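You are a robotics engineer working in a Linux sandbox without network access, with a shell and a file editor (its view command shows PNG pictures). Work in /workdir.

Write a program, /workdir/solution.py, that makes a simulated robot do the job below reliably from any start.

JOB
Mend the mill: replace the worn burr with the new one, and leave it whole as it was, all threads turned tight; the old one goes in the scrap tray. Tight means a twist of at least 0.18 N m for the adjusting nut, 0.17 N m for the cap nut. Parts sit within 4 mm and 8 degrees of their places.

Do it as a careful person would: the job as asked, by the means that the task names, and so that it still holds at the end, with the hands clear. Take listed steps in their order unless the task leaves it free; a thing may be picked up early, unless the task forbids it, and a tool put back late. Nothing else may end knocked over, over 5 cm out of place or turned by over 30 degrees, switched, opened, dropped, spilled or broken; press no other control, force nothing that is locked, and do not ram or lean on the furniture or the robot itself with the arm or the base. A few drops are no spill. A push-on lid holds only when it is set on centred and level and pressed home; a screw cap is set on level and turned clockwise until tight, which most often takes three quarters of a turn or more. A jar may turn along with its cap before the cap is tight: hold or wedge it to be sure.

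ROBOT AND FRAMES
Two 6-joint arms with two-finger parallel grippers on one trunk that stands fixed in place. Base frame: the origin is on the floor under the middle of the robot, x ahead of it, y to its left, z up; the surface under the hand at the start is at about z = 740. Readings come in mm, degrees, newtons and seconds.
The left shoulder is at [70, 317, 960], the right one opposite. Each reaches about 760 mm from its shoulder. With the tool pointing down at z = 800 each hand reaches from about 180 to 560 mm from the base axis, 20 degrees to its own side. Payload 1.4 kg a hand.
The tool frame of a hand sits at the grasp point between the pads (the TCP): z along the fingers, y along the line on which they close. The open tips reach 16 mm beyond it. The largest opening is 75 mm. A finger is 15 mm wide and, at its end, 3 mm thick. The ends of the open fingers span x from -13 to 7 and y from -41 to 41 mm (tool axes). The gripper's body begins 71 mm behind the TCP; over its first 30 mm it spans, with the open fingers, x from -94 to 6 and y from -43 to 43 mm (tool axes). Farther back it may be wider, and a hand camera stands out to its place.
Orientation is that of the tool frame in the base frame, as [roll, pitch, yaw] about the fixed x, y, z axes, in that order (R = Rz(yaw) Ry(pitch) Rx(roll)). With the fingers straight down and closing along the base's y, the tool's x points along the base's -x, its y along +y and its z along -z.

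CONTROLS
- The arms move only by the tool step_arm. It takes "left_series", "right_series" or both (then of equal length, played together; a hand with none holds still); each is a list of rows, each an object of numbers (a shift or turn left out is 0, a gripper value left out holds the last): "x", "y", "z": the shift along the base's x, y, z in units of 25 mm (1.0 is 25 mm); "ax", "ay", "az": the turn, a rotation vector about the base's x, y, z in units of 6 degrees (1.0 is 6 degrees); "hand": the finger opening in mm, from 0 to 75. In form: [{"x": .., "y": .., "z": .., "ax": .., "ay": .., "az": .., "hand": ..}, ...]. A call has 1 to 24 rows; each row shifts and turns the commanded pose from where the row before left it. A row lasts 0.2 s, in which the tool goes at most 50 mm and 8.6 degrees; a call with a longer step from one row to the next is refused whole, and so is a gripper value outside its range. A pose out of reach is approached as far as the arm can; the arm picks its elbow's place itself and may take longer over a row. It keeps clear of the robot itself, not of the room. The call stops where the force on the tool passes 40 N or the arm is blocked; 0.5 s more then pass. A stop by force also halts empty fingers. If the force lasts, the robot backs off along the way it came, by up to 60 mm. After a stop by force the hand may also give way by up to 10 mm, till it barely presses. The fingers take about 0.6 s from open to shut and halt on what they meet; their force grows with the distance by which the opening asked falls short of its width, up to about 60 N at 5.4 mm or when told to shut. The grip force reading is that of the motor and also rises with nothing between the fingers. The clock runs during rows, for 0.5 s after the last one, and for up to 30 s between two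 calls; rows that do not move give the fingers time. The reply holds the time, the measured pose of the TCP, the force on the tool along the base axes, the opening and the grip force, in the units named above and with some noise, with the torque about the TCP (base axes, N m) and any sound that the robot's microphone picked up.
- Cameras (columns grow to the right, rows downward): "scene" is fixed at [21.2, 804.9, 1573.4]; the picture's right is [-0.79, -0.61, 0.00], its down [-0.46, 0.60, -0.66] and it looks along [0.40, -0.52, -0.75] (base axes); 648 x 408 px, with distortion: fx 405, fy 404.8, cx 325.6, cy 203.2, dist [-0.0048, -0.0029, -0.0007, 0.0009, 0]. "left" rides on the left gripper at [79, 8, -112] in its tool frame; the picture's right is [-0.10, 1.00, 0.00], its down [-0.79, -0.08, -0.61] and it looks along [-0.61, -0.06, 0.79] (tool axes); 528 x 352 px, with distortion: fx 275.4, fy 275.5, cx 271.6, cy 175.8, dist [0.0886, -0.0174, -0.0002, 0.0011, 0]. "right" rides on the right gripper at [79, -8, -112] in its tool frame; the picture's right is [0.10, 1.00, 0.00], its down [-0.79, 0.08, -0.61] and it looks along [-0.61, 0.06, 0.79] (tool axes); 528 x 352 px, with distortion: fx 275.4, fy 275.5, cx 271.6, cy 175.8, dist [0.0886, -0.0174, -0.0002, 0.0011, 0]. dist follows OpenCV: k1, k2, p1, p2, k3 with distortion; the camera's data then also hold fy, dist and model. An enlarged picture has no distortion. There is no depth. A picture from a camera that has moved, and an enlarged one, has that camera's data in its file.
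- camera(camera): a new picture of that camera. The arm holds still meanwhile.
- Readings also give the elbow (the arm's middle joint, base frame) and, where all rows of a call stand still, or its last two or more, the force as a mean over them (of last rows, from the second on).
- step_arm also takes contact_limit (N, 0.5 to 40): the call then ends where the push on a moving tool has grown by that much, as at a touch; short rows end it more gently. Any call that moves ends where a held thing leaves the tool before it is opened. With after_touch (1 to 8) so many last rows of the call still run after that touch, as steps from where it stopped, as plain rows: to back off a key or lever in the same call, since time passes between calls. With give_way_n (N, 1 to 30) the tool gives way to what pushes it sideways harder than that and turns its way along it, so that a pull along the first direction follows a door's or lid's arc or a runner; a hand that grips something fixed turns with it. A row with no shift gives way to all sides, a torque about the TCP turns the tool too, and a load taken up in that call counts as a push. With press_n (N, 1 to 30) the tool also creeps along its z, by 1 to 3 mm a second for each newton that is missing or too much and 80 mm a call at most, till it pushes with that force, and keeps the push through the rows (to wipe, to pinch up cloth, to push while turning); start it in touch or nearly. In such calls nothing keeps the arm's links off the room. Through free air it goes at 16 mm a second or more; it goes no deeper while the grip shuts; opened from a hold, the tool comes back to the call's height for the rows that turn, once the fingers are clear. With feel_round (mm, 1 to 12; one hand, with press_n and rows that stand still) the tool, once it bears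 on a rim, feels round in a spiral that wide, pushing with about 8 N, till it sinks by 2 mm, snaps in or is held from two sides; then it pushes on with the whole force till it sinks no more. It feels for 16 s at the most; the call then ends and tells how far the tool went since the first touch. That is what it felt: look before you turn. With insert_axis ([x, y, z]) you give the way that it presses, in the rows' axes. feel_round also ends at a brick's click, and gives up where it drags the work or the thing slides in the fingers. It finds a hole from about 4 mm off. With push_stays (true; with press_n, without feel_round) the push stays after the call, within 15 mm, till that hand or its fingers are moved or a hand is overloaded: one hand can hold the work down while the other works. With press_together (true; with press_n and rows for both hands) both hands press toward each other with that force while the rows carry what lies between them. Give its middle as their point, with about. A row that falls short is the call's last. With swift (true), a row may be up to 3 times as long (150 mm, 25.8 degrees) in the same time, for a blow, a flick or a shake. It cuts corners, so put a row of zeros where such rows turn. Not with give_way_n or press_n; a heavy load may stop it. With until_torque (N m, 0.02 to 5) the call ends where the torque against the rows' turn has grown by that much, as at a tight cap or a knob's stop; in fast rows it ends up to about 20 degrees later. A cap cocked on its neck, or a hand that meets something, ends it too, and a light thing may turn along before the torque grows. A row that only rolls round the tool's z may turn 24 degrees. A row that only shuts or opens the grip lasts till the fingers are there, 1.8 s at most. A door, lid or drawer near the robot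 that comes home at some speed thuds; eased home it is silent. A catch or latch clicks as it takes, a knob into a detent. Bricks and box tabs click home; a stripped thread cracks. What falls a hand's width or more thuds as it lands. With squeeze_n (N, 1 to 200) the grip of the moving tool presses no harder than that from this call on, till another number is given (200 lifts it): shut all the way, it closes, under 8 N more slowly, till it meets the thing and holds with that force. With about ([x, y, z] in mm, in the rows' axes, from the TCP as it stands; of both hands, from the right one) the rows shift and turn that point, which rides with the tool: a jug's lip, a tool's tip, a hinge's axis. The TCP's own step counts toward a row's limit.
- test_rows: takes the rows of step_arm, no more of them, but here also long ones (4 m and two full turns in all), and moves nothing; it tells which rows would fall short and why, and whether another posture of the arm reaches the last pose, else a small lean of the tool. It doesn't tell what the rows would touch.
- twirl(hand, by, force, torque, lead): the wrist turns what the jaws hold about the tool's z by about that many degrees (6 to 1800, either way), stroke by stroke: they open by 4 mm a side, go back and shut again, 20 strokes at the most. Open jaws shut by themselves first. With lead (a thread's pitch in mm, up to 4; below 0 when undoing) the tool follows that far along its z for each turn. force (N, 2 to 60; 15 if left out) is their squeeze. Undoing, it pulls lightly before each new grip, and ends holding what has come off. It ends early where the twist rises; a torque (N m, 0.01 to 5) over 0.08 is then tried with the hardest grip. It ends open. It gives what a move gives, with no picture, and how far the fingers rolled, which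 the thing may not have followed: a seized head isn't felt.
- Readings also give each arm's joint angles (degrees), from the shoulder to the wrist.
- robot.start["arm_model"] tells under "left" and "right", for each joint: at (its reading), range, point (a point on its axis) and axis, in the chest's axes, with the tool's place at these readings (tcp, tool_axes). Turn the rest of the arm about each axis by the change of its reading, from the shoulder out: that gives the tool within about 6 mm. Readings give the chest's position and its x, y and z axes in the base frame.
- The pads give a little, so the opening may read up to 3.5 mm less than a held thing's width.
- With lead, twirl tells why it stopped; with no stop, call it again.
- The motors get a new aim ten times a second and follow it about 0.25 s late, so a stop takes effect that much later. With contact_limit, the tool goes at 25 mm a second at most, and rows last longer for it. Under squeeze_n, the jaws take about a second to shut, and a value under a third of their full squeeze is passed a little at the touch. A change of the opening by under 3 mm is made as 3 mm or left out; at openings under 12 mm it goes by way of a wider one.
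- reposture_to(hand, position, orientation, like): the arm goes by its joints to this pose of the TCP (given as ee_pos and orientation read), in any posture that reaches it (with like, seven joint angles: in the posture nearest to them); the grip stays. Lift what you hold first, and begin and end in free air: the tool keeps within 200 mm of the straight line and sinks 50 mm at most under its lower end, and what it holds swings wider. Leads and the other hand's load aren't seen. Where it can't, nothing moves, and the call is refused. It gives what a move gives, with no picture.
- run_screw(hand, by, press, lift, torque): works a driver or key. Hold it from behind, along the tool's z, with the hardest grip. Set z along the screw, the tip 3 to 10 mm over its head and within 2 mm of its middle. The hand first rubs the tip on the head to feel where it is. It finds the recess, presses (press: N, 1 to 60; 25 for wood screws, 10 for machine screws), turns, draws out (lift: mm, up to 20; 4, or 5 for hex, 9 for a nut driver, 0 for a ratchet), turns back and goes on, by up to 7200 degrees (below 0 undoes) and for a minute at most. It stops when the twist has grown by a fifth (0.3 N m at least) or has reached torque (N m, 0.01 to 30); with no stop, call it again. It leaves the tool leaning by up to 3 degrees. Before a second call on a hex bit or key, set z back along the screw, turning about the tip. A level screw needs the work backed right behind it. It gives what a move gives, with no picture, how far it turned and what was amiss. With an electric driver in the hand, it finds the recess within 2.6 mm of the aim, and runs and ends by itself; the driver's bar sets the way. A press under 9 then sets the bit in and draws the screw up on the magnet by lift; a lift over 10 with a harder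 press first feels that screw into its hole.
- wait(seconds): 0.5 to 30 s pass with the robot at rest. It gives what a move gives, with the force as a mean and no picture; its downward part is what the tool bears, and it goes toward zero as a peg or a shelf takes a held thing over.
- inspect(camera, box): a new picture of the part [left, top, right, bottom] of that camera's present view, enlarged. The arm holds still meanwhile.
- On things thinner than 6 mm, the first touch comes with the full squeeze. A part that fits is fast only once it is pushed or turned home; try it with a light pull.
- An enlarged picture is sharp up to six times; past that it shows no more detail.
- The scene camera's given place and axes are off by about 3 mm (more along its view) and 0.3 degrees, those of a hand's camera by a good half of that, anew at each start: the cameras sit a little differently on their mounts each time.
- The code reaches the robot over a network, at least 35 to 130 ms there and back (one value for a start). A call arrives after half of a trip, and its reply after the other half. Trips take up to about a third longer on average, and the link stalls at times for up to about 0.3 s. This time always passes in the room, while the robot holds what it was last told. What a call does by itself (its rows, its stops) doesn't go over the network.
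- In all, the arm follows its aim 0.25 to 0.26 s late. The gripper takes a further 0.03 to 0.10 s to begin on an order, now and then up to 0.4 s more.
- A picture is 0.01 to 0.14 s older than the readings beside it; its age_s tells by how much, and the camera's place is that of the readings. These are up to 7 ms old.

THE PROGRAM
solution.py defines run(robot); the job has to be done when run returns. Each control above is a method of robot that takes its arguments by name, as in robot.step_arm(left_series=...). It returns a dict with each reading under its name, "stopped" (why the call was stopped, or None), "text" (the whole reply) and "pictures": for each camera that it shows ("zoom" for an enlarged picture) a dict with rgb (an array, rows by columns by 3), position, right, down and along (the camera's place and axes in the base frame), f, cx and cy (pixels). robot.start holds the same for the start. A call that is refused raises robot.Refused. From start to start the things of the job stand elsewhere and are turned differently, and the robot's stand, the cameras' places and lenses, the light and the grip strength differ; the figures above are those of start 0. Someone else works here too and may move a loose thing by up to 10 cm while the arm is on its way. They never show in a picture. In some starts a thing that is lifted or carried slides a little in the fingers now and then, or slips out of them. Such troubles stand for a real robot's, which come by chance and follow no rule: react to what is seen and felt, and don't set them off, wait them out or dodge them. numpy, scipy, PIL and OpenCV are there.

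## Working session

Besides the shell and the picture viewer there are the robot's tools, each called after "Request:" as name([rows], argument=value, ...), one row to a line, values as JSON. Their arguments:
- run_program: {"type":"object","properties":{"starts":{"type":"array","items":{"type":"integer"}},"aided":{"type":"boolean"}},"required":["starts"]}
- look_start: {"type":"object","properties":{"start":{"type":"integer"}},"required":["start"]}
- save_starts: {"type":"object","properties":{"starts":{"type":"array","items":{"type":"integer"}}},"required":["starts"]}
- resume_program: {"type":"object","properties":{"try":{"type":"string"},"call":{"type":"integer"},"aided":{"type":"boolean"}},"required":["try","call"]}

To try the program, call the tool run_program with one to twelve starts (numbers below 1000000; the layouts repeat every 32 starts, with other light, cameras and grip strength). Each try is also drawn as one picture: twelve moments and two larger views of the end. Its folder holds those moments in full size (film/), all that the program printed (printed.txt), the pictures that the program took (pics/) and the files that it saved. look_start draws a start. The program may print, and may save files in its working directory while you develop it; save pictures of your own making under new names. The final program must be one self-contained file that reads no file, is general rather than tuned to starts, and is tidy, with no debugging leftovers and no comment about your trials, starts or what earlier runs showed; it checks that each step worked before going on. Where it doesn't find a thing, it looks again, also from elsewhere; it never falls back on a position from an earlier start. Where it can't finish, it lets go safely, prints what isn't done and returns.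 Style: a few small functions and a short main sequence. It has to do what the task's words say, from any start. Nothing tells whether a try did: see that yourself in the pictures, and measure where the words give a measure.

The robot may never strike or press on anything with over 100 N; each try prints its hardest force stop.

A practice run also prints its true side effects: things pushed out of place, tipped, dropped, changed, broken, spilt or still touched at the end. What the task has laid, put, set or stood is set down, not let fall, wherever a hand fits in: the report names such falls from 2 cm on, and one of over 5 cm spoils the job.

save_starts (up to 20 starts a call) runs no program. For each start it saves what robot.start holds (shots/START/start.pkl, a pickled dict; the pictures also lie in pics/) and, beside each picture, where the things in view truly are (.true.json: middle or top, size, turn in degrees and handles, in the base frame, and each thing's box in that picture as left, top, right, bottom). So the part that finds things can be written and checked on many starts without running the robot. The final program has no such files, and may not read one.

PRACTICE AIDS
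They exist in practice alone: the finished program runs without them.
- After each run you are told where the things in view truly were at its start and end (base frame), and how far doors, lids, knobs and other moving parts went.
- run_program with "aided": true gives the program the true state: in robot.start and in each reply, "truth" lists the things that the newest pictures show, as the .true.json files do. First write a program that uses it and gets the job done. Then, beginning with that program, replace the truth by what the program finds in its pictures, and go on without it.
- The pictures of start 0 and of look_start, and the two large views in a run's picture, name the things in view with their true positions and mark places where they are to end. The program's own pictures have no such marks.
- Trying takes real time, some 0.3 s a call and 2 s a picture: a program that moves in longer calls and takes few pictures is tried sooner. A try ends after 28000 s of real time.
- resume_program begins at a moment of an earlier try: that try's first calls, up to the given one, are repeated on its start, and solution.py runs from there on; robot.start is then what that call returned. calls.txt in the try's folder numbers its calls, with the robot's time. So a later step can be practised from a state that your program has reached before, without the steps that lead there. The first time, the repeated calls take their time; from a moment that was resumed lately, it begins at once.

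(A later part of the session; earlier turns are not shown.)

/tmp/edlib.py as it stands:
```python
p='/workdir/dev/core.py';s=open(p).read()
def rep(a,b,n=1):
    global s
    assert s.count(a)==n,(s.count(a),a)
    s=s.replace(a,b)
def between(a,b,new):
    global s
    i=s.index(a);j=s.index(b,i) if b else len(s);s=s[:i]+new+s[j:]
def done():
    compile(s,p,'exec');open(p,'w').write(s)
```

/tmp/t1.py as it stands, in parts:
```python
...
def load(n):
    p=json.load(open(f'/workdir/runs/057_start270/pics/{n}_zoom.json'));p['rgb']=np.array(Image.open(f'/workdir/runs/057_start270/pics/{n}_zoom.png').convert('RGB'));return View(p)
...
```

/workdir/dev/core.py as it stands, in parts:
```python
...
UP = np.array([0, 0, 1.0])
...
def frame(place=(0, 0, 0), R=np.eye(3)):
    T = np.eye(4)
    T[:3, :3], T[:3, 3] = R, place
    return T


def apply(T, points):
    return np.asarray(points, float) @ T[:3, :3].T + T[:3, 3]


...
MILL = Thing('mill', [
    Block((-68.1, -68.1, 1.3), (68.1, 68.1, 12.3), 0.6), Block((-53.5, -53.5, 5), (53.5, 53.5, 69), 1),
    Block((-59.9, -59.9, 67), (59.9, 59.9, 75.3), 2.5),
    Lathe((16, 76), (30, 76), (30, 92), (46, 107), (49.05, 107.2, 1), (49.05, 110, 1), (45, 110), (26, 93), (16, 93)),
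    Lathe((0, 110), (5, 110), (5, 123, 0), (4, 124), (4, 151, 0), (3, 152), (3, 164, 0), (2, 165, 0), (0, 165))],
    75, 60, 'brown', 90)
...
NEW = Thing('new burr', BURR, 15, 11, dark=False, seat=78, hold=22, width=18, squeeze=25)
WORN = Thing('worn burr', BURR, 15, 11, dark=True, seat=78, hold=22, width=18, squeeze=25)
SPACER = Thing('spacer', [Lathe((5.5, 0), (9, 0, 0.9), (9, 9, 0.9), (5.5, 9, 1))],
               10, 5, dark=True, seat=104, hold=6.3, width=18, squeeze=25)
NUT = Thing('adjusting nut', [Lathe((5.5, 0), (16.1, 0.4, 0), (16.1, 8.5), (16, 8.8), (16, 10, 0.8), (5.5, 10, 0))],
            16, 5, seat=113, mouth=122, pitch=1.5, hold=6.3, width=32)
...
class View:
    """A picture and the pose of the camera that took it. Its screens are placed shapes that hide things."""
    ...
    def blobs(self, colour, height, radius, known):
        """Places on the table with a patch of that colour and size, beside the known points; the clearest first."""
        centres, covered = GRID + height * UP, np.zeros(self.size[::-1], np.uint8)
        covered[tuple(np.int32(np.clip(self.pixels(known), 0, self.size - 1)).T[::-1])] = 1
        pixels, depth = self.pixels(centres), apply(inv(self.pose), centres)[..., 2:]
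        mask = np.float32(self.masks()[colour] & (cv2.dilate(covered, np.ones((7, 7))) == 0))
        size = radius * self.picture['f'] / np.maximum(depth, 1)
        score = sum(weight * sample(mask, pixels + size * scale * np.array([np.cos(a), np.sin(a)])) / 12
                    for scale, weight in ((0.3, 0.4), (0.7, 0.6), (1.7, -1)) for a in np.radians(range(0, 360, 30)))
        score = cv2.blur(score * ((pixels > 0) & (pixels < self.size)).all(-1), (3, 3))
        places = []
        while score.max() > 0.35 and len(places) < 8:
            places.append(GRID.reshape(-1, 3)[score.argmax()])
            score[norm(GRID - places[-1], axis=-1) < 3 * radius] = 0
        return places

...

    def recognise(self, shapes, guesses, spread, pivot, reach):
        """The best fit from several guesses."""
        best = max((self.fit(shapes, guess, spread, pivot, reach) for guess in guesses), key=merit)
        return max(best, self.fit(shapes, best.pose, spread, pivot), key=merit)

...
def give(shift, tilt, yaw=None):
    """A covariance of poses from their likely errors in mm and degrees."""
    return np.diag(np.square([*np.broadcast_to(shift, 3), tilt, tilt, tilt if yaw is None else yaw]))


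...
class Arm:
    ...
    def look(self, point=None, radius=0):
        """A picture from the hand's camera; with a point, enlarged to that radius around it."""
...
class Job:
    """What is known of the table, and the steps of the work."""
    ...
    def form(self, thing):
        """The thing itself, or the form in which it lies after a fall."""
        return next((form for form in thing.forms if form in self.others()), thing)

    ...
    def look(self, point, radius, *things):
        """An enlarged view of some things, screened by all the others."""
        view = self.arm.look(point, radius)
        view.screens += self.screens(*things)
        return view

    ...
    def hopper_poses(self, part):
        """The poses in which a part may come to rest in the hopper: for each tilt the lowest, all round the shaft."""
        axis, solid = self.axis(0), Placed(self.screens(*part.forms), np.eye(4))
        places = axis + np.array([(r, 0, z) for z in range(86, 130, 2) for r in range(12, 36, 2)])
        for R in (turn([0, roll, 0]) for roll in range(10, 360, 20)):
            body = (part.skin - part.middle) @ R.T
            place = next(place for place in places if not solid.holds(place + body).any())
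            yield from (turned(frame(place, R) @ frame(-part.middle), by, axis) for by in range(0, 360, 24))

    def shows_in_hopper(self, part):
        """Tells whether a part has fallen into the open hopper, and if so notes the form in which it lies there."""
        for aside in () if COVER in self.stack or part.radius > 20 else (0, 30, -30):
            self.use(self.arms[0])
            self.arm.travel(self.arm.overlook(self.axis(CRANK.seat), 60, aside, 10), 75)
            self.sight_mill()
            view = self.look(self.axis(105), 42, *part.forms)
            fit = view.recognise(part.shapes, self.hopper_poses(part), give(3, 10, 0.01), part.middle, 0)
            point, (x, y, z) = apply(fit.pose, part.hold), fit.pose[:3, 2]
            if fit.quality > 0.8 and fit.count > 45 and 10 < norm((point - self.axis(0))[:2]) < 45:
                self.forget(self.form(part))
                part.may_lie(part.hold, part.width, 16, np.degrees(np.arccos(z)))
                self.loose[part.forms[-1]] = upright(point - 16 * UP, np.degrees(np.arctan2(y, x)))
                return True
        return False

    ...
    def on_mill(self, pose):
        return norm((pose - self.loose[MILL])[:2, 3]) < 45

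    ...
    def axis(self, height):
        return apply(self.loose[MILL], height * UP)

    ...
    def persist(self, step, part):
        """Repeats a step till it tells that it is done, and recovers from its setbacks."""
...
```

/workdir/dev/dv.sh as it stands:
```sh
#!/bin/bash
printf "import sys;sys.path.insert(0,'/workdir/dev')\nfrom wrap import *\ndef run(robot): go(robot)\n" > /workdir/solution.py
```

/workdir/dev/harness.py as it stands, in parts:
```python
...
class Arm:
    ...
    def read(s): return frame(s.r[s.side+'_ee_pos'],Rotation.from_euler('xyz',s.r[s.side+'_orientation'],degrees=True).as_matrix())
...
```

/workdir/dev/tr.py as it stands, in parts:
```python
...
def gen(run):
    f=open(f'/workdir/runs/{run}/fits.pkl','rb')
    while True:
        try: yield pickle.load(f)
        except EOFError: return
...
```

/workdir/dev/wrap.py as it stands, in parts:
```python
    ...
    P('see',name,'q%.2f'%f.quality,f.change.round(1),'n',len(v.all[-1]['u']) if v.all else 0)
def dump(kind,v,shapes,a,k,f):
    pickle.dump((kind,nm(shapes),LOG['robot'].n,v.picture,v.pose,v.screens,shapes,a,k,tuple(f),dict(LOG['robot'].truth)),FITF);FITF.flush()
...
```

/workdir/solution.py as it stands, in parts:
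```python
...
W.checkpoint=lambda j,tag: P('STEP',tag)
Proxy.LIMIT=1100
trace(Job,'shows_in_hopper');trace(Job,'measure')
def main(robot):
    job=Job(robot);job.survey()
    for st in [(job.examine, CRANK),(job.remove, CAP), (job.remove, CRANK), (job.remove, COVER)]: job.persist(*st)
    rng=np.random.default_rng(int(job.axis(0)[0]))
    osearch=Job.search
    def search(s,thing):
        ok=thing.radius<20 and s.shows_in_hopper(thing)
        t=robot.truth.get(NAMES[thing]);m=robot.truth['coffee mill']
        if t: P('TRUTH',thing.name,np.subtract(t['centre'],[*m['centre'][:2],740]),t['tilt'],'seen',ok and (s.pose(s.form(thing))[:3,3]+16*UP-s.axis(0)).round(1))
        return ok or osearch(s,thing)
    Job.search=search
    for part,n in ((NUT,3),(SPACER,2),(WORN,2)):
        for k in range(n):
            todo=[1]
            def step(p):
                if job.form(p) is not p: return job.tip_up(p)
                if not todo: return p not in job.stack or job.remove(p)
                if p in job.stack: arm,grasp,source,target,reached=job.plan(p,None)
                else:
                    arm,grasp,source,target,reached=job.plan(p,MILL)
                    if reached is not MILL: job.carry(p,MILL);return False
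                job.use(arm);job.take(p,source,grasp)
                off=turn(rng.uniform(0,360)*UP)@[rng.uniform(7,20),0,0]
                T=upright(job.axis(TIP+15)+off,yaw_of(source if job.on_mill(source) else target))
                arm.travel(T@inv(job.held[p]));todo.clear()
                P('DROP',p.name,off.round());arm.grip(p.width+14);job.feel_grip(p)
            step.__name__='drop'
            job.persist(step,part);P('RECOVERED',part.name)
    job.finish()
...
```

```bash
cd /workdir; sed -i 's/^def dump(kind,v,shapes,a,k,f):/def dump(kind,v,shapes,a,k,f):\n    a=[None if hasattr(x,"__next__") else x for x in a]/' dev/wrap.py; cp solution.py /tmp/exp1.py; grep -h "see nut" runs/058_*/log.txt | tail -1; for s in 270 257 265; do grep -A12 DROP runs/058_start$s/log.txt | grep -E "see|DROP" | cut -c1-110; done
```

```text
#534 t801    see nut q0.93 [ 0.   0.1 -0.1 -0.6  0.2 -0. ] n 83
#520 t790  DROP adjusting nut [14. -3.  0.]
#527 t796   see millC q0.76 [ 0.3  0.2  0.5  0.  -0.3  0.2] n 400
#528 t796    see millC q0.73 [ 0.5  0.3 -0.3 -0.1 -0.2  0. ] n 402
#529 t796    see nut q0.36 [-0.3  1.9  1.  -0.  -0.2 -0. ] n 190
#533 t801    see millC q0.79 [ 0.4 -0.6 -1.   0.2  0.  -0. ] n 391
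#534 t801    see nut q0.93 [ 0.   0.1 -0.1 -0.6  0.2 -0. ] n 83
#488 t738  DROP adjusting nut [-3. 11.  0.]
#495 t745   see millC q0.80 [ 0.6 -1.8 -1.1 -0.4 -0.3 -0.3] n 376
#496 t745    see millC q0.82 [ 0.5 -1.  -1.3 -0.2 -0.2 -0.2] n 373
#497 t745    see nut q0.35 [-0.1  0.2  0.  -0.  -0.  -0. ] n 192
#501 t749    see millC q0.77 [-0.7 -0.3 -0.7 -0.2  0.1 -0.5] n 375
#502 t749    see nut q0.77 [-3.8 -0.2 -5.1  3.6  2.8  0. ] n 88
#484 t730  DROP adjusting nut [ -8. -11.   0.]
#491 t736   see millC q0.88 [ 0.   1.   0.6 -0.1 -0.1 -0.2] n 382
#492 t736    see millC q0.88 [-0.1  0.1  0.5 -0.2 -0.1 -0.2] n 382
#493 t736    see nut q0.15 [ 0.1 -0.2 -0.1  0.   0.   0. ] n 193
#497 t739    see millC q0.82 [-0.5 -0.  -0.1 -0.   0.1  0. ] n 385
#498 t739    see nut q0.59 [-0.3 -0.1 -0.1  0.   0.1  0. ] n 160
```

Request:
run_program(starts=[270,257,265], aided=true)

```text
start 270: the program ran to its end; ended at 1190 s after 736 calls; force stops 0; side effects: ml nut is still touched; picture: runs/059_start270/film.png
truly, at the start (base frame, mm): coffee mill middle [427.0, 182.0, 822.0], turned -64.0 degrees; grounds drawer middle [412.0, 175.0, 772.0], turned -64.0 degrees; burr middle [417.0, 31.0, 753.0], turned -149.0 degrees; copper hopper cover middle [427.0, 182.0, 865.0], turned -64.0 degrees; crank handle middle [446.0, 142.0, 901.0], turned -64.0 degrees; cap nut middle [427.0, 182.0, 903.0], turned -64.0 degrees; scrap top [524.0, -142.0, 744.0], turned 93.0 degrees; scrap tray middle [524.0, -142.0, 751.0], turned 93.0 degrees; leaflet middle [731.0, -34.0, 873.0], turned -83.0 degrees
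truly, at the end (base frame, mm): coffee mill middle [427.0, 182.0, 822.0], turned -64.0 degrees; grounds drawer middle [413.0, 175.0, 772.0], turned -64.0 degrees; grinding ring middle [427.0, 182.0, 824.0], turned -64.0 degrees; burr middle [417.0, 31.0, 753.0], turned -149.0 degrees; spacer sleeve middle [427.0, 182.0, 848.0], turned -62.0 degrees; crank handle middle [409.0, 528.0, 760.0], turned 34.0 degrees; adjusting nut middle [405.0, 172.0, 842.0], turned -112.0 degrees; worn burr middle [427.0, 182.0, 831.0], turned -59.0 degrees; scrap top [524.0, -142.0, 744.0], turned 93.0 degrees; scrap tray middle [524.0, -142.0, 751.0], turned 93.0 degrees; leaflet middle [731.0, -34.0, 873.0], turned -83.0 degrees
Another go: the adjusting nut is not in the fingers.
Another go: the adjusting nut is not in the fingers.
Another go: the adjusting nut is not in the fingers.
FAILED RuntimeError('dev time limit')

start 257: the program ran to its end; ended at 1147 s after 709 calls; force stops 0; side effects: ml body is still touched; picture: runs/059_start257/film.png
truly, at the start (base frame, mm): coffee mill middle [492.0, 304.0, 822.0], turned -60.0 degrees; grounds drawer middle [479.0, 296.0, 772.0], turned -60.0 degrees; burr middle [580.0, 158.0, 753.0], turned -161.0 degrees; copper hopper cover middle [492.0, 304.0, 865.0], turned -60.0 degrees; crank handle middle [515.0, 265.0, 901.0], turned -60.0 degrees; cap nut middle [492.0, 304.0, 903.0], turned -60.0 degrees; scrap top [497.0, -36.0, 744.0], turned 100.0 degrees; scrap tray middle [497.0, -36.0, 751.0], turned 100.0 degrees
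truly, at the end (base frame, mm): coffee mill middle [492.0, 304.0, 822.0], turned -60.0 degrees; grounds drawer middle [479.0, 296.0, 772.0], turned -60.0 degrees; grinding ring middle [492.0, 304.0, 824.0], turned -60.0 degrees; burr middle [580.0, 158.0, 753.0], turned -161.0 degrees; spacer sleeve middle [492.0, 304.0, 848.0], turned -48.0 degrees; copper hopper cover middle [379.0, 579.0, 755.0], turned -18.0 degrees; crank handle middle [430.0, 123.0, 760.0], turned -26.0 degrees; adjusting nut middle [501.0, 281.0, 842.0], turned 76.0 degrees; cap nut middle [409.0, 485.0, 750.0], turned -58.0 degrees; worn burr middle [492.0, 304.0, 831.0], turned -58.0 degrees; scrap top [497.0, -36.0, 744.0], turned 100.0 degrees; scrap tray middle [497.0, -36.0, 751.0], turned 100.0 degrees; leaflet middle [830.0, 55.0, 873.0], turned -85.0 degrees
Another go: the adjusting nut is not in the fingers.
Another go: the adjusting nut is not in the fingers.
FAILED RuntimeError('dev time limit')

start 265: the program ran to its end; ended at 1139 s after 751 calls; force stops 0; side effects: none; picture: runs/059_start265/film.png
truly, at the start (base frame, mm): coffee mill middle [340.0, -66.0, 822.0], turned -114.0 degrees; grounds drawer middle [325.0, -59.0, 772.0], turned -114.0 degrees; burr middle [454.0, -131.0, 753.0], turned 11.0 degrees; copper hopper cover middle [340.0, -66.0, 865.0], turned -114.0 degrees; crank handle middle [321.0, -106.0, 901.0], turned -114.0 degrees; cap nut middle [340.0, -66.0, 903.0], turned -114.0 degrees; scrap top [233.0, -389.0, 744.0], turned -135.0 degrees; scrap tray middle [233.0, -389.0, 751.0], turned -135.0 degrees; leaflet middle [667.0, -253.0, 873.0], turned -127.0 degrees
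truly, at the end (base frame, mm): coffee mill middle [340.0, -66.0, 822.0], turned -114.0 degrees; grounds drawer middle [325.0, -59.0, 772.0], turned -114.0 degrees; grinding ring middle [340.0, -65.0, 824.0], turned -114.0 degrees; burr middle [454.0, -131.0, 753.0], turned 11.0 degrees; spacer sleeve middle [340.0, -65.0, 848.0], turned -110.0 degrees; copper hopper cover middle [325.0, -564.0, 755.0], turned 158.0 degrees; crank handle middle [363.0, -473.0, 760.0], turned 148.0 degrees; adjusting nut middle [388.0, -373.0, 745.0], turned -26.0 degrees; cap nut middle [401.0, -260.0, 750.0], turned -70.0 degrees; worn burr middle [340.0, -65.0, 831.0], turned -114.0 degrees; scrap tray middle [233.0, -389.0, 751.0], turned -135.0 degrees; leaflet middle [667.0, -253.0, 873.0], turned -127.0 degrees
Another go: the adjusting nut is not in the fingers.
FAILED RuntimeError('dev time limit')
```

```bash
cd /workdir; for s in 270 257 265; do echo == $s; tail -1 runs/059_start$s/log.txt; awk '/DROP/{f=1} f' runs/059_start$s/log.txt | grep -E "DROP|TRUTH|see nut|see mill[^C]|RECOV|tip_up|=> \((left|right)|slide|STOP|=> \(" | sed 's/  */ /g; s/\[ /[/g' | cut -c1-150 | head -42; done
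```

```text
== 270
#734 t1190  END real 1100s cpu 256s
#503 t760 DROP adjusting nut [14. -3. 0.]
#512 t766 see nut q0.43 [-0.1 0.3 -0.1 -0. -0.1 -0. ] n 190
#517 t771 see nut q0.91 [2.2 -6.3 -9.5 -7.7 -3.7 0. ] n 66
#517 t771 TRUTH adjusting nut [23. -4. 102.] 151 seen [29.9 -6.1 93.9]
#521 t791 tip_up adjusting nut
#521 t791 => (left, [4.8 -0. 27. ]y-0t21, [-5.6 0. 26.6]y-0t30, [469.5 183.3 817.9]y166t0, [312. 84. 740.]y109t0)
#529 t802 see nut2 q0.76 [1.1 -0.1 3.8 0. -0. -1.2] n 103
#535 t811 see nut2 q0.86 [0.1 -0. 0.1 -0. -0.3 0.2] n 224
#535 t811 see nut2 q0.86 [0. -0. 0. -0. -0. -0.] n 224
#540 t819 slide fallen adjusting nut [312. 84. 740.]y109t0 -5 -30 10
#551 t830 => (-6.48, 11.62) F [1.7 -1.6 1.5] [-0.01 0.06 0.05] w 30.0
#559 t839 see nut q0.61 [-7. 1.4 8.7 8.5 0.2 -0. ] n 199
#564 t861 see nut q0.57 [0.7 -0.1 -0.1 -3.1 -11.5 0. ] n 179
#569 t881 see nut q0.67 [-1. 0.3 1.2 -0.3 1.6 -0. ] n 200
#569 t881 TRUTH adjusting nut [-126. -97. 5.] 180 seen False
#575 t903 see nut q0.81 [1.5 0.1 -0.7 -0.3 -0.1 -0.1] n 174
#575 t903 see nut1 q0.43 [-0. -0.2 0.5 0. 0.2 -0.4] n 135
#575 t903 see nut2 q0.71 [-0.1 -0.1 -0.4 -0. 0.1 0.7] n 173
#576 t903 see nut q0.21 [-1. 1.2 1.9 -0.1 0.1 -0.1] n 156
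#576 t903 see nut1 q0.21 [15.1 0.8 -0.8 0. 0.1 -5.7] n 149
#576 t903 see nut2 q0.20 [-12.7 1.3 -1.3 -0.1 0.1 13. ] n 148
#577 t903 see nut q0.12 [0.6 -0.8 -0.7 -0.1 0.1 0. ] n 115
#577 t903 see nut1 q0.61 [16.1 25.6 0.7 -0.1 -1.9 -5.8] n 85
#577 t903 see nut2 q0.21 [-11.1 11.6 -0.9 -0. 0. 2.7] n 116
#578 t903 see nut q0.21 [-5. -4.4 -2.1 -0.1 0. -0. ] n 126
#578 t903 see nut1 q0.83 [7. -5.8 -9.4 -0.1 3.9 2.9] n 93
#578 t903 see nut2 q0.78 [1.7 -0.4 -1.3 -0. 0.5 0.5] n 105
#578 t903 RECOVERED adjusting nut
#578 t903 => (left, [-3.6 0. 17.8]y180t15, [309.3 96.3 740. ]y-45t0, [439.5 189.4 853. ]y-21t0, mill)
#582 t923 see nut q0.78 [0. -0. -0.1 -0.1 -0.1 -0. ] n 167
#585 t926 see nut q0.78 [-0.1 -0.6 -0.1 0.1 0.2 0. ] n 229
#589 t930 see nut q0.76 [-0. 0. 0. -0. 0. 0.] n 184
#589 t930 see nut q0.76 [0.3 0. -0.2 -0.1 0.2 0. ] n 184
#592 t936 DROP adjusting nut [13. -7. 0.]
#601 t942 see nut q0.41 [-0.1 -0.5 2.1 -0.1 0. -0. ] n 193
#606 t947 see nut q0.59 [-6.3 1.5 7.2 -2.8 2.7 -0. ] n 190
#611 t970 see nut q0.98 [-0.1 -0.5 1.2 -0.1 2.3 0. ] n 95
#611 t970 TRUTH adjusting nut [20. -13. 102.] 29 seen [19.5 -13.8 102.5]
#615 t993 tip_up adjusting nut
#615 t993 => (left, [4.8 -0. 27. ]y-0t21, [-5.6 0. 26.6]y-0t30, [459. 175.6 826.5]y143t0, [312. 84. 740.]y109t0)
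#626 t1004 see nut3 q0.86 [0.1 -0. -0. -0. 0.2 1.4] n 101
#635 t1015 see nut3 q1.00 [0.2 -0.6 0.8 0.2 0. -0.7] n 174
== 257
#659 t1147  END real 1100s cpu 296s
#483 t720 DROP adjusting nut [-3. 11. 0.]
#492 t727 see nut q0.33 [0. -0.2 0. 0. 0. -0. ] n 192
#497 t730 see nut q0.91 [0.5 -0.4 0.5 0.2 0.1 0. ] n 111
#497 t730 TRUTH adjusting nut [-9. 22. 102.] 151 seen [-6.7 22.5 95.1]
#501 t750 tip_up adjusting nut
#501 t750 => (left, [4.8 -0. 27. ]y-0t21, [-5.6 0. 26.6]y-0t30, [484.2 323.6 819.1]y114t0, [344. 196. 740.]y135t0)
#512 t781 see nut2 q0.83 [0.6 -0. 0.2 -0. 0.7 -0.6] n 207
#521 t792 see nut2 q0.71 [0.9 -0.2 0.8 -0. -0.1 -0.1] n 208
#521 t792 see nut2 q0.74 [4.6 -1.3 2.2 0.5 -1.4 0.1] n 206
#526 t799 slide fallen adjusting nut [344. 196. 740.]y135t0 -5 -30 10
#536 t809 => (-1.08, 11.38) F [-1. 0.4 4.9] [-0.03 -0.08 0.01] w 30.3
#544 t817 see nut q0.60 [-6.1 1.7 6.7 0.1 2.5 -0. ] n 192
#549 t837 see nut q0.62 [1.3 -0.7 0.1 -0.2 -0.6 0. ] n 95
#554 t858 see nut q0.66 [-0.1 0.1 -0. 0. -0.2 0. ] n 119
#554 t858 TRUTH adjusting nut [-140. -102. 16.] 90 seen False
#560 t881 see nut q0.20 [0.5 -0.2 -1. 0.1 0.1 0.1] n 173
#560 t881 see nut1 q1.00 [3.7 4.1 -3.2 0. -0.3 14. ] n 170
#560 t881 see nut2 q0.39 [4.6 7. -4.1 0. 0.1 6.3] n 199
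#560 t881 tip_up adjusting nut
#560 t881 => (left, [8.4 -0. 24.7]y-0t42, [-5.6 0. 26.7]y-0t30, [349.1 197.7 740. ]y134t0, [344. 196. 740.]y135t0)
#564 t913 see nut1 q0.97 [-1.8 -2.3 0.3 0. -0.2 -0.2] n 160
#569 t917 see nut1 q0.94 [0.3 0.7 -0.5 -0. 0. -0.4] n 216
#578 t926 see nut1 q0.96 [0. -0. 0. -0. 0. 0.1] n 188
#578 t926 see nut1 q0.96 [-0.1 -0.4 0. 0.1 11.9 0.2] n 186
#583 t934 slide fallen adjusting nut [344. 196. 740.]y135t0 -5 -30 10
#595 t946 => (-8.21, 12.74) F [-4. 2.5 6.9] [-0.01 0.01 -0.01] w 31.0
#603 t954 see nut q0.64 [-6. 1.1 7.1 -0.5 3. -0. ] n 192
#608 t976 see nut q0.59 [-5.4 -1.1 6. 0.5 1.4 -0. ] n 193
#613 t999 see nut q0.65 [-0.4 -0.4 -0.3 -0.2 2.5 -0. ] n 115
#613 t999 TRUTH adjusting nut [-147. -101. 5.] 0 seen False
#619 t1021 see nut q0.95 [2.5 2. -1.3 0. 0.2 0. ] n 175
#619 t1021 see nut1 q0.40 [-0.7 0.1 -1.5 0. -0.3 -0.6] n 168
#619 t1021 see nut2 q0.78 [-1.6 1.9 -8.1 0.1 0.1 15.6] n 169
#619 t1021 RECOVERED adjusting nut
#619 t1021 => (left, [-3.6 0. 17.8]y180t15, [341.9 198.2 740. ]y-19t0, [490.9 301.1 853. ]y0t0, mill)
#623 t1032 see nut q0.96 [-0. 0. 0. -0.1 0.1 0. ] n 165
#626 t1034 see nut q0.97 [-0.2 0. 0.1 -0. -0.1 -0. ] n 230
#630 t1039 see nut q0.94 [0. -0. -0. -0. -0. 0.] n 185
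#630 t1039 see nut q0.94 [0.9 0.8 -0.6 -0.2 -0.1 0. ] n 185
#633 t1044 DROP adjusting nut [3. -9. 0.]
#642 t1051 see nut q0.37 [0.1 -0.1 0.3 -0. -0. 0. ] n 194
#647 t1054 see nut q0.90 [-2.5 0.3 0.7 1.1 0.3 0. ] n 177
== 265
#751 t1139  END real 1114s cpu 289s
#477 t714 DROP adjusting nut [-8. -11. 0.]
#486 t720 see nut q0.17 [0. -0.4 0.5 0. 0. 0. ] n 195
#491 t723 see nut q0.79 [3.9 -1.2 2.8 -3.4 2.9 -0. ] n 107
#496 t744 see nut q0.75 [-5.1 -1.2 -3.3 2.5 3. 0. ] n 117
#501 t766 see nut q0.79 [-0.3 -3.5 1.7 -3.4 2.7 0. ] n 117
#501 t766 TRUTH adjusting nut [-15. -18. 102.] 151 seen False
#507 t787 see nut q0.19 [0.7 -8.8 0.8 -0. -0. -0. ] n 113
#507 t787 see nut1 q0.32 [10.2 14.4 -0.2 -0. 0.1 6.4] n 114
#513 t792 see nut q0.15 [6.4 4. -0.8 0.1 -0.1 -0. ] n 133
#513 t792 see nut1 q0.39 [-11.5 -1. 1.3 -0. 0. 1.3] n 116
#514 t792 see nut q0.05 [3.2 -12.9 0.4 -0. 0. -0. ] n 166
#514 t792 see nut1 q0.15 [8. 9.1 -0.4 -0. 0.2 0.2] n 160
#520 t799 see nut q0.17 [-0.7 -12.2 -3.6 0.1 0. 0. ] n 103
#520 t799 see nut1 q0.28 [-6.2 -2.4 -0.7 0. -0.1 9.1] n 99
#526 t805 see nut q0.13 [7.6 2.4 0.5 0.1 -0. -0. ] n 142
#526 t805 see nut1 q0.82 [5.1 5.4 -11.2 -0. 3.5 0.8] n 108
#527 t805 see nut q0.23 [3.8 6.5 -0.6 0.1 -0. 0. ] n 121
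#527 t805 see nut1 q0.34 [0.1 2.8 0.3 0. -0.9 0.4] n 82
#536 t818 see nut q0.41 [-0.6 4.4 3.3 -0.2 -0. 0. ] n 103
#536 t818 see nut1 q0.31 [7.4 11.2 -2.8 0. -0. 7.8] n 106
#537 t818 see nut q0.20 [0.9 -0.2 -0.5 0.1 -0. 0. ] n 98
#537 t818 see nut1 q0.45 [5.1 5. -2.7 -0.1 -0.3 -23.5] n 91
#546 t830 see nut q0.14 [1.6 2.1 -0. 0. -0. -0. ] n 116
#546 t830 see nut1 q0.28 [-0.4 4.3 -1.3 -0. -0.2 -24.7] n 129
#547 t830 see nut q0.14 [1.2 0.1 -1.3 0. 0.1 -0. ] n 143
#547 t830 see nut1 q0.19 [-2.9 6.6 2.4 -0. 0.1 7.7] n 161
#553 t837 see nut q0.13 [-0.3 0.4 1.3 0.1 -0. -0. ] n 167
#553 t837 see nut1 q0.28 [-0.8 -6. -3.9 0. 0.1 0.3] n 165
#554 t837 see nut q0.14 [-0.2 0.2 0.4 0. -0. 0. ] n 136
#554 t837 see nut1 q0.47 [0.3 -3.1 -3.3 0. 0.2 -1.5] n 124
#555 t837 see nut q0.21 [-1.1 1.3 4.6 -0. 0. -0. ] n 167
#555 t837 see nut1 q0.29 [-0.1 -0.1 -0.4 -0. 0. 0.1] n 153
#556 t837 see nut q0.00 [10.1 11.8 0.2 0. -0. -0. ] n 164
#556 t837 see nut1 q0.00 [-7.5 -1.1 -0.4 0. -0. 0.4] n 174
#562 t849 see nut q0.30 [-2.5 11.4 0.4 -0.1 0.1 0. ] n 77
#562 t849 see nut1 q0.16 [9.3 2.2 0.2 0. -0.1 8.7] n 80
#571 t861 see nut q0.29 [-0.6 7.6 6.6 -0.4 0. 0.2] n 123
#571 t861 see nut1 q0.34 [3.2 2.2 -2.7 -0. -0.1 1.3] n 123
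#572 t861 see nut q0.13 [-11.6 10.2 0. -0. 0. -0. ] n 103
#572 t861 see nut1 q0.15 [-13.2 -19.4 -0.4 -0. 0. 28.6] n 117
#573 t861 see nut q0.15 [-0.8 0.2 0.6 0. -0. -0. ] n 113
#573 t861 see nut1 q0.27 [-6.3 -12.3 -0.4 -0. 0.2 0.3] n 95
```

```bash
cd /workdir; python3 - <<'EOF'
exec(open('/tmp/edlib.py').read())
rep("range(10, 360, 20)","range(0, 360, 30)");rep("for by in range(0, 360, 24))","for by in range(0, 360, 15))")
done()
EOF
cat > /tmp/t2.py <<'EOF'
import sys,json,time,pickle;sys.path.insert(0,'/workdir/dev')
import core,tools;from core import *
def small(p,k):
    q=dict(p);q['rgb']=cv2.resize(p['rgb'],None,fx=k,fy=k,interpolation=cv2.INTER_AREA);q['f']=p['f']*k;q['cx']=(p['cx']+.5)*k-.5;q['cy']=(p['cy']+.5)*k-.5;return q
for run in sys.argv[1:]:
    f=open(f'/workdir/runs/{run}/fits.pkl','rb');R=[]
    try:
        while 1:
            r=pickle.load(f)
            if r[0]=='recognise' and r[7][0] is None: R.append(r)
    except EOFError: pass
    for kind,nm,n,pic,pose,screens,shapes,a,k,fit,truth in R[:7]:
        M=[s for s in screens if len(s.shapes)==5][0].pose
        j=Job.__new__(Job);j.loose={MILL:M};j.held={};j.stack={part: frame(part.seat * UP) for part in (WORN, SPACER)}
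        t=time.time();v=View(small(pic,42/72));v.pose,v.screens=pose,screens
        f1=v.recognise(NUT.shapes,j.hopper_poses(NUT),give(3,10,.01),NUT.middle,0)
        v=View(pic);v.pose,v.screens=pose,screens
        f2=v.recognise(NUT.shapes,[f1.pose],give(2,5,.01),NUT.middle,2)
        print(run[-3:],n,'%.1fs'%(time.time()-t),'q %.2f %d | %.2f %d'%(f1.quality,f1.count,f2.quality,f2.count),(apply(f2.pose,NUT.middle)-M[:3,3]).round(),'%.0f'%np.degrees(np.arccos(f2.pose[2,2])),'true',np.subtract(truth['adjusting nut']['centre'],[*truth['coffee mill']['centre'][:2],740]),truth['adjusting nut']['tilt'],flush=True)
EOF
export OMP_NUM_THREADS=1 OPENBLAS_NUM_THREADS=1; python3 /tmp/t2.py 059_start270 > /tmp/a.txt & python3 /tmp/t2.py 059_start265 059_start257 > /tmp/b.txt; wait; cat /tmp/a.txt /tmp/b.txt
```

```text
270 517 11.0s q 1.00 59 | 0.77 58 [28. -7. 96.] 148 true [ 23.  -4. 102.] 151
270 559 11.0s q 0.67 67 | 0.54 100 [ -9.  10. 109.] 137 true [-126.  -97.    5.] 180
270 564 11.2s q 0.70 47 | 0.65 71 [-5.  5. 98.] 147 true [-126.  -97.    5.] 180
270 569 11.4s q 0.69 44 | 0.64 57 [ 3.  6. 94.] 61 true [-126.  -97.    5.] 180
270 606 10.9s q 1.00 40 | 0.99 66 [ 24. -15.  97.] 41 true [ 20. -13. 102.] 29
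270 611 10.5s q 1.00 55 | 0.97 115 [ 20. -14. 101.] 30 true [ 20. -13. 102.] 29
270 658 11.0s q 0.62 70 | 0.50 100 [-13.   8. 112.] 170 true [-119. -111.    5.] 0
265 491 11.0s q 0.97 62 | 0.86 97 [-12. -16.  95.] 153 true [-15. -18. 102.] 151
265 496 11.1s q 1.00 67 | 0.87 103 [-14. -17.  97.] 152 true [-15. -18. 102.] 151
265 501 11.4s q 0.98 65 | 0.94 112 [-12. -18.  97.] 152 true [-15. -18. 102.] 151
265 686 11.1s q 0.98 65 | 0.90 100 [-12. -15.  95.] 153 true [-15. -18. 102.] 151
265 691 10.7s q 1.00 65 | 0.87 101 [-14. -17.  96.] 152 true [-15. -18. 102.] 151
265 696 10.9s q 0.99 66 | 0.92 108 [-12. -18.  97.] 152 true [-15. -18. 102.] 151
265 741 11.4s q 0.67 64 | 0.57 99 [-11.  -6. 108.] 63 true [  48. -307.    5.] 180
257 497 11.2s q 0.94 60 | 0.94 105 [-6. 22. 96.] 152 true [ -9.  22. 102.] 151
257 544 11.4s q 0.67 74 | 0.61 116 [-17.   2. 117.] 73 true [-140. -102.   16.] 90
257 549 10.9s q 0.66 63 | 0.63 103 [ -7.  -9. 105.] 63 true [-140. -102.   16.] 90
257 554 11.0s q 0.69 57 | 0.61 90 [ -7.  10. 107.] 140 true [-140. -102.   16.] 90
257 603 11.3s q 0.62 70 | 0.57 112 [-25.   2. 127.] 75 true [-147. -101.    5.] 0
257 608 11.4s q 0.68 73 | 0.56 103 [-12. -11. 113.] 67 true [-147. -101.    5.] 0
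257 613 11.4s q 0.68 70 | 0.58 103 [-14.   6. 112.] 145 true [-147. -101.    5.] 0
```

```bash
cd /workdir; python3 - <<'EOF'
exec(open('/tmp/edlib.py').read())
rep("view = self.look(self.axis(105), 42, *part.forms)","view = self.look(self.axis(105), 4.5 * part.radius, *part.forms)")
rep("fit.quality > 0.8 and fit.count > 45 and","fit.quality > 0.82 and fit.count > 35 and")
done()
t=open('/tmp/exp1.py').read()
t=t.replace("Proxy.LIMIT=1100","Proxy.LIMIT=1000").replace("((NUT,3),(SPACER,2),(WORN,2))","((NUT,1),(SPACER,1),(WORN,1),(NEW,1))")
t=t.replace("ok=thing.radius<20 and s.shows_in_hopper(thing)","ok=thing.radius<20 and (s.form(thing) not in s.loose or s.on_mill(s.pose(s.form(thing)))) and s.shows_in_hopper(thing)")
t=t.replace("job.persist(step,part);","job.persist(step,part);part is WORN and job.persist(job.scrap,WORN);")
open('/workdir/solution.py','w').write(t);open('/tmp/exp2.py','w').write(t)
EOF
```

```text
(no output)
```

Request:
run_program(starts=[257,265], aided=true)

```text
start 257: the program ran to its end; ended at 1065 s after 766 calls; force stops 0; side effects: none; picture: runs/060_start257/film.png
truly, at the start (base frame, mm): coffee mill middle [492.0, 304.0, 822.0], turned -60.0 degrees; grounds drawer middle [479.0, 296.0, 772.0], turned -60.0 degrees; burr middle [580.0, 158.0, 753.0], turned -161.0 degrees; copper hopper cover middle [492.0, 304.0, 865.0], turned -60.0 degrees; crank handle middle [515.0, 265.0, 901.0], turned -60.0 degrees; cap nut middle [492.0, 304.0, 903.0], turned -60.0 degrees; scrap top [497.0, -36.0, 744.0], turned 100.0 degrees; scrap tray middle [497.0, -36.0, 751.0], turned 100.0 degrees
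truly, at the end (base frame, mm): coffee mill middle [492.0, 304.0, 822.0], turned -60.0 degrees; grounds drawer middle [479.0, 296.0, 772.0], turned -60.0 degrees; grinding ring middle [493.0, 304.0, 824.0], turned -60.0 degrees; burr middle [580.0, 158.0, 753.0], turned -161.0 degrees; spacer sleeve middle [498.0, 290.0, 840.0], turned 38.0 degrees; copper hopper cover middle [381.0, 580.0, 755.0], turned -18.0 degrees; crank handle middle [435.0, 117.0, 760.0], turned -26.0 degrees; adjusting nut middle [362.0, 232.0, 745.0], turned 43.0 degrees; cap nut middle [410.0, 485.0, 750.0], turned -54.0 degrees; worn burr middle [493.0, 303.0, 831.0], turned -60.0 degrees; scrap top [497.0, -36.0, 744.0], turned 100.0 degrees
Another go: the adjusting nut is not in the fingers.
Another go: the spacer is not in the fingers.
FAILED RuntimeError('dev time limit')

start 265: the program ran to its end; ended at 983 s after 715 calls; force stops 0; side effects: ml worn was dropped, not set down; picture: runs/060_start265/film.png
truly, at the start (base frame, mm): coffee mill middle [340.0, -66.0, 822.0], turned -114.0 degrees; grounds drawer middle [325.0, -59.0, 772.0], turned -114.0 degrees; burr middle [454.0, -131.0, 753.0], turned 11.0 degrees; copper hopper cover middle [340.0, -66.0, 865.0], turned -114.0 degrees; crank handle middle [321.0, -106.0, 901.0], turned -114.0 degrees; cap nut middle [340.0, -66.0, 903.0], turned -114.0 degrees; scrap top [233.0, -389.0, 744.0], turned -135.0 degrees; scrap tray middle [233.0, -389.0, 751.0], turned -135.0 degrees; leaflet middle [667.0, -253.0, 873.0], turned -127.0 degrees
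truly, at the end (base frame, mm): coffee mill middle [340.0, -66.0, 822.0], turned -114.0 degrees; grounds drawer middle [325.0, -59.0, 772.0], turned -114.0 degrees; grinding ring middle [340.0, -67.0, 824.0], turned -114.0 degrees; burr middle [454.0, -131.0, 753.0], turned 11.0 degrees; copper hopper cover middle [326.0, -563.0, 755.0], turned 158.0 degrees; crank handle middle [363.0, -473.0, 760.0], turned 148.0 degrees; adjusting nut middle [400.0, -354.0, 745.0], turned 39.0 degrees; cap nut middle [403.0, -259.0, 750.0], turned -68.0 degrees; worn burr middle [340.0, -65.0, 831.0], turned -120.0 degrees; scrap tray middle [233.0, -389.0, 751.0], turned -135.0 degrees
Another go: the adjusting nut is not in the fingers.
Another go: the fallen adjusting nut does not come to stand.
Another go: the spacer is not in the fingers.
Another go: stopped in row 1 (right hand): the held thing left the tool; the commanded pose is now the measured one.
FAILED KeyError('centre')
```

```bash
cd /workdir; for s in 257 265; do echo == $s; tail -1 runs/060_start$s/log.txt; awk '/DROP/{f=1} f' runs/060_start$s/log.txt | grep -E "DROP|TRUTH|see (nut|spacer|burr)[0-9]? q(0.[5-9]|1)|RECOV|tip_up|=> \((left|right)|STOP|=> \(|Error|File|SOUND|shows_in" | sed 's/  */ /g; s/\[ /[/g' | cut -c1-140 | head -56; done
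```

```text
== 257
#766 t1065  END real 1000s cpu 128s
#498 t736 DROP adjusting nut [-3. 11. 0.]
#507 t743 shows_in_hopper adjusting nut
#512 t746 see nut q0.94 [0.5 -0.7 0.7 0.2 0.1 0. ] n 66
#512 t746 TRUTH adjusting nut [-8. 22. 102.] 150 seen [-6.1 22.9 96.1]
#516 t760 tip_up adjusting nut
#516 t760 => (left, [4.8 -0. 27. ]y-0t21, [-5.6 0. 26.6]y-0t30, [484.7 324.6 820.1]y110t0, [360. 228. 740.]y142t0)
#527 t788 see nut2 q0.88 [0.3 2.7 4.6 0. 0.3 0.5] n 210
#536 t800 see nut2 q0.74 [3.1 -0.6 2. 0.1 -1.5 0.4] n 194
#536 t800 see nut2 q0.72 [3.7 -0.7 2.5 0.3 -1.6 0. ] n 203
#551 t817 => (1.22, 13.12) F [1.1 -2. 3.4] [-0.05 -0.06 0.06] w 31.0
#554 t820 TRUTH adjusting nut [-132. -72. 16.] 90 seen False
#560 t824 see nut1 q0.99 [-0.3 -0.1 -0.6 0. -0.2 -0. ] n 174
#560 t824 tip_up adjusting nut
#560 t824 => (left, [8.4 -0. 24.7]y-0t42, [-5.6 0. 26.7]y-0t30, [357.7 228.8 740. ]y140t0, [360. 228. 740.]y142t0)
#564 t849 see nut1 q0.99 [-0. 0. -0. 0. -0.2 0. ] n 160
#567 t852 see nut1 q1.00 [0.3 1.8 0.4 -0. 0. -0.5] n 217
#576 t860 see nut1 q0.98 [0. 0. 0. 0. -0. -0.] n 188
#576 t860 see nut1 q0.97 [0.5 0.6 0.3 0. -12.3 -0.1] n 189
#593 t880 => (-7.47, 14.62) F [3.1 -1.2 3.2] [-0.02 -0.02 0.04] w 30.6
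#596 t884 TRUTH adjusting nut [-130. -72. 5.] 0 seen False
#602 t888 see nut q0.94 [-0. 0. 0. 0. 0.2 -0. ] n 176
#602 t888 see nut2 q0.77 [-1.3 0.9 -9. -0. 0.2 -4. ] n 166
#602 t888 RECOVERED adjusting nut
#602 t888 => (left, [-3.6 0. 17.8]y180t15, [490.8 301.7 844. ]y0t0, [360. 404. 740.]y19t0, None)
#611 t900 see spacer q0.94 [-0.1 0. 0.1 0. -0.3 0. ] n 144
#621 t910 => (12.90, 0) F [-2.4 0.3 -0.3] [0.01 -0.09 0.02] w 16.5
#622 t910 see burr q0.92 [-0.1 0.1 0.1 -0. -0.2 -0. ] n 100
#628 t918 => (71.65, 0) F [8.3 -0.3 0.3] [0.03 0.04 0.01] w 16.5
#630 t919 see spacer q0.97 [0.1 0. -0.1 -0.3 -0. -0. ] n 106
#630 t919 see spacer q0.97 [1.5 0.3 -1.2 -1.3 -0.9 -0. ] n 106
#633 t922 DROP spacer [3. -9. 0.]
 SOUND ['heard: thud']
#642 t928 shows_in_hopper spacer
#647 t931 see spacer q0.82 [-0.6 0.4 -0.4 4.1 1.8 -0. ] n 66
#652 t942 see spacer q0.72 [-0.5 -2. -0.3 10.8 23.7 0. ] n 90
#657 t953 see spacer q0.68 [-2.7 0.1 -0.9 6.6 30.2 -0. ] n 77
#657 t953 TRUTH spacer [6. -14. 100.] 107 seen False
 File "/workdir/dev/wrap.py", line 102, in go
 File "solution.py", line 34, in main
 job.persist(step,part);part is WORN and job.persist(job.scrap,WORN);P('RECOVERED',part.name)
 File "/workdir/dev/wrap.py", line 84, in f
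 File "/workdir/dev/core.py", line 1416, in persist
 File "/workdir/dev/wrap.py", line 84, in f
 File "/workdir/dev/wrap.py", line 53, in f
 File "/workdir/dev/core.py", line 1351, in recover
 File "solution.py", line 16, in search
 File "/workdir/dev/wrap.py", line 53, in f
 File "/workdir/dev/core.py", line 875, in search
 File "/workdir/dev/core.py", line 613, in travel
 File "/workdir/dev/core.py", line 566, in go
 File "/workdir/dev/core.py", line 542, in play
 File "/workdir/dev/core.py", line 534, in call
 File "/workdir/dev/tools.py", line 28, in f
 if time.time()-s.T0>s.LIMIT: raise RuntimeError('dev time limit')
RuntimeError: dev time limit
== 265
#710 t982  END real 917s cpu 84s
#469 t712 DROP adjusting nut [10. -8. 0.]
#478 t718 shows_in_hopper adjusting nut
#483 t721 see nut q0.95 [-2. -1.9 0.3 3.3 0.8 -0. ] n 104
#483 t721 TRUTH adjusting nut [20. -12. 102.] 151 seen [20.2 -14. 101.6]
#487 t735 tip_up adjusting nut
#487 t735 => (right, [4.8 -0. 27. ]y-0t21, [-5.6 0. 26.6]y-0t30, [371.2 -85.4 825.6]y-37t0, [408. -364. 740.]y144t0)
#500 t749 see nut2 q0.78 [-2.1 1.5 -1.8 0. 0.5 3.1] n 200
#508 t760 see nut2 q0.95 [2.1 -1.9 0.8 0. 0.3 0. ] n 187
#508 t760 see nut2 q0.94 [0.1 -0. 0.1 -0. -0. -0. ] n 188
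#524 t774 => (214.77, 15.11) F [2.8 1.2 0.9] [-0.04 0. -0.03] w 30.4
#539 t794 => (0.06, 11.66) F [1.9 -0.4 4. ] [0.04 -0.02 0.04] w 30.4
#542 t798 TRUTH adjusting nut [-11. -147. 16.] 90 seen False
#548 t801 see nut1 q0.98 [2.4 0. -3.7 0. -0.4 3.7] n 175
#548 t801 see nut2 q0.50 [4.4 2.3 -2.3 0.1 0.2 22.3] n 187
#552 t808 tip_up adjusting nut
#552 t808 => (right, [8.4 -0. 24.7]y-0t42, [-5.6 0. 26.7]y-0t30, [339.9 -221.1 740. ]y-164t0, [408. -364. 740.]y144t0)
#556 t813 see nut1 q0.98 [0.3 -0.3 -1. -0. -0.3 -0.1] n 162
#559 t815 see nut1 q0.98 [1.1 -1.8 1. 0. -0.1 -0.1] n 218
#565 t822 see nut1 q0.96 [0. 0. 0. -0. -0.1 0. ] n 191
#565 t822 see nut1 q0.96 [0.5 -0.3 -0.3 -0. -0.8 0.1] n 191
#581 t841 => (-5.13, 10.46) F [5.7 -2.1 2.5] [-0.03 0.09 0.07] w 30.4
#584 t844 TRUTH adjusting nut [60. -288. 5.] 0 seen False
#590 t848 see nut q0.93 [0.8 2.1 -4.2 -0.3 0.1 -0. ] n 173
#590 t848 see nut2 q0.77 [0.2 -0. -0.5 0. 0.1 0.3] n 164
#590 t848 RECOVERED adjusting nut
#590 t848 => (right, [-3.6 0. 17.8]y180t15, [350.9 -71.3 844. ]y40t0, [504. -236. 740.]y9t0, None)
#598 t859 see spacer q0.96 [-1.3 0.3 0.6 0.1 -0.5 0. ] n 141
#605 t867 => (15.53, 0) F [0.1 0.1 -2.3] [0.01 -0.07 -0.02] w 16.8
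#606 t867 see burr q0.92 [-0.1 -0.1 0.2 0.3 -0. -0. ] n 98
#612 t875 => (75.63, 0) F [-1.4 -1.7 -1.7] [0.01 -0.05 0.02] w 16.8
#614 t876 see spacer q0.97 [1.4 0.1 -0.4 -0.4 -1.4 -0. ] n 106
#614 t876 see spacer q0.97 [1.5 0.1 -0.4 -0.5 -1.5 -0. ] n 106
#617 t879 DROP spacer [-15. -3. 0.]
#626 t885 see spacer q0.54 [0.1 -0.2 -0.4 -0.1 0. 0. ] n 123
#626 t885 shows_in_hopper spacer
#631 t888 see spacer q0.91 [0.3 -0.1 0.2 -0.1 0.2 0. ] n 46
#631 t888 TRUTH spacer [-17. -6. 97.] 33 seen [-15.3 -4.7 91.2]
#635 t898 tip_up spacer
#635 t898 => (right, [4.8 -0. 27. ]y-0t21, [-5.6 0. 26.6]y-0t30, [335.6 -76.1 815.2]y-154t0, [200. -620. 740.]y136t0)
#644 t908 see spacer2 q0.62 [0.5 -0.1 -0.5 -0. -0.1 -2.2] n 76
#651 t918 see spacer2 q0.71 [-1.6 0.1 -1.4 -0. 3.3 -0.2] n 90
#651 t918 see spacer2 q0.95 [-0. -0. -0. 0. 0. 0.] n 111
#666 t936 => (-1.68, 11.86) F [3.6 -5.2 2.4] [0.07 0.03 0.01] w 16.8
#669 t940 TRUTH spacer [-152. -535. 4.] 0 seen False
#675 t944 see spacer q0.87 [2.3 2.5 4.9 -0.3 0.3 -0. ] n 100
#675 t944 see spacer1 q0.59 [1. 3.1 -1. -0. 0.2 -1.2] n 80
#675 t944 see spacer2 q0.69 [-3.5 6. 4.3 -0.2 -0.2 -30.3] n 96
#675 t944 RECOVERED spacer
#675 t944 => (right, [-3.6 0. 33.5]y180t15, [350.9 -71.3 818. ]y40t0, [504. -236. 740.]y9t0, None)
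#687 t958 see burr q0.77 [-0.2 -0. 0.2 0. -0.2 -0. ] n 128
#693 t965 => (15.25, 0) F [-1.2 -0.4 -1.6] [0.06 -0.02 0. ] w 16.8
#701 t976 => (95.17, 0) F [-0.5 -0.4 -1.5] [0.03 -0.05 0. ] w 16.8
 STOP stopped in row 1 (right hand): the held thing left the tool; the commanded pose is now the measured one
#710 t982 see burr q0.87 [-0.2 -0. 0.3 -0. -0.2 -0. ] n 112
 File "/workdir/dev/wrap.py", line 102, in go
 File "solution.py", line 34, in main
```

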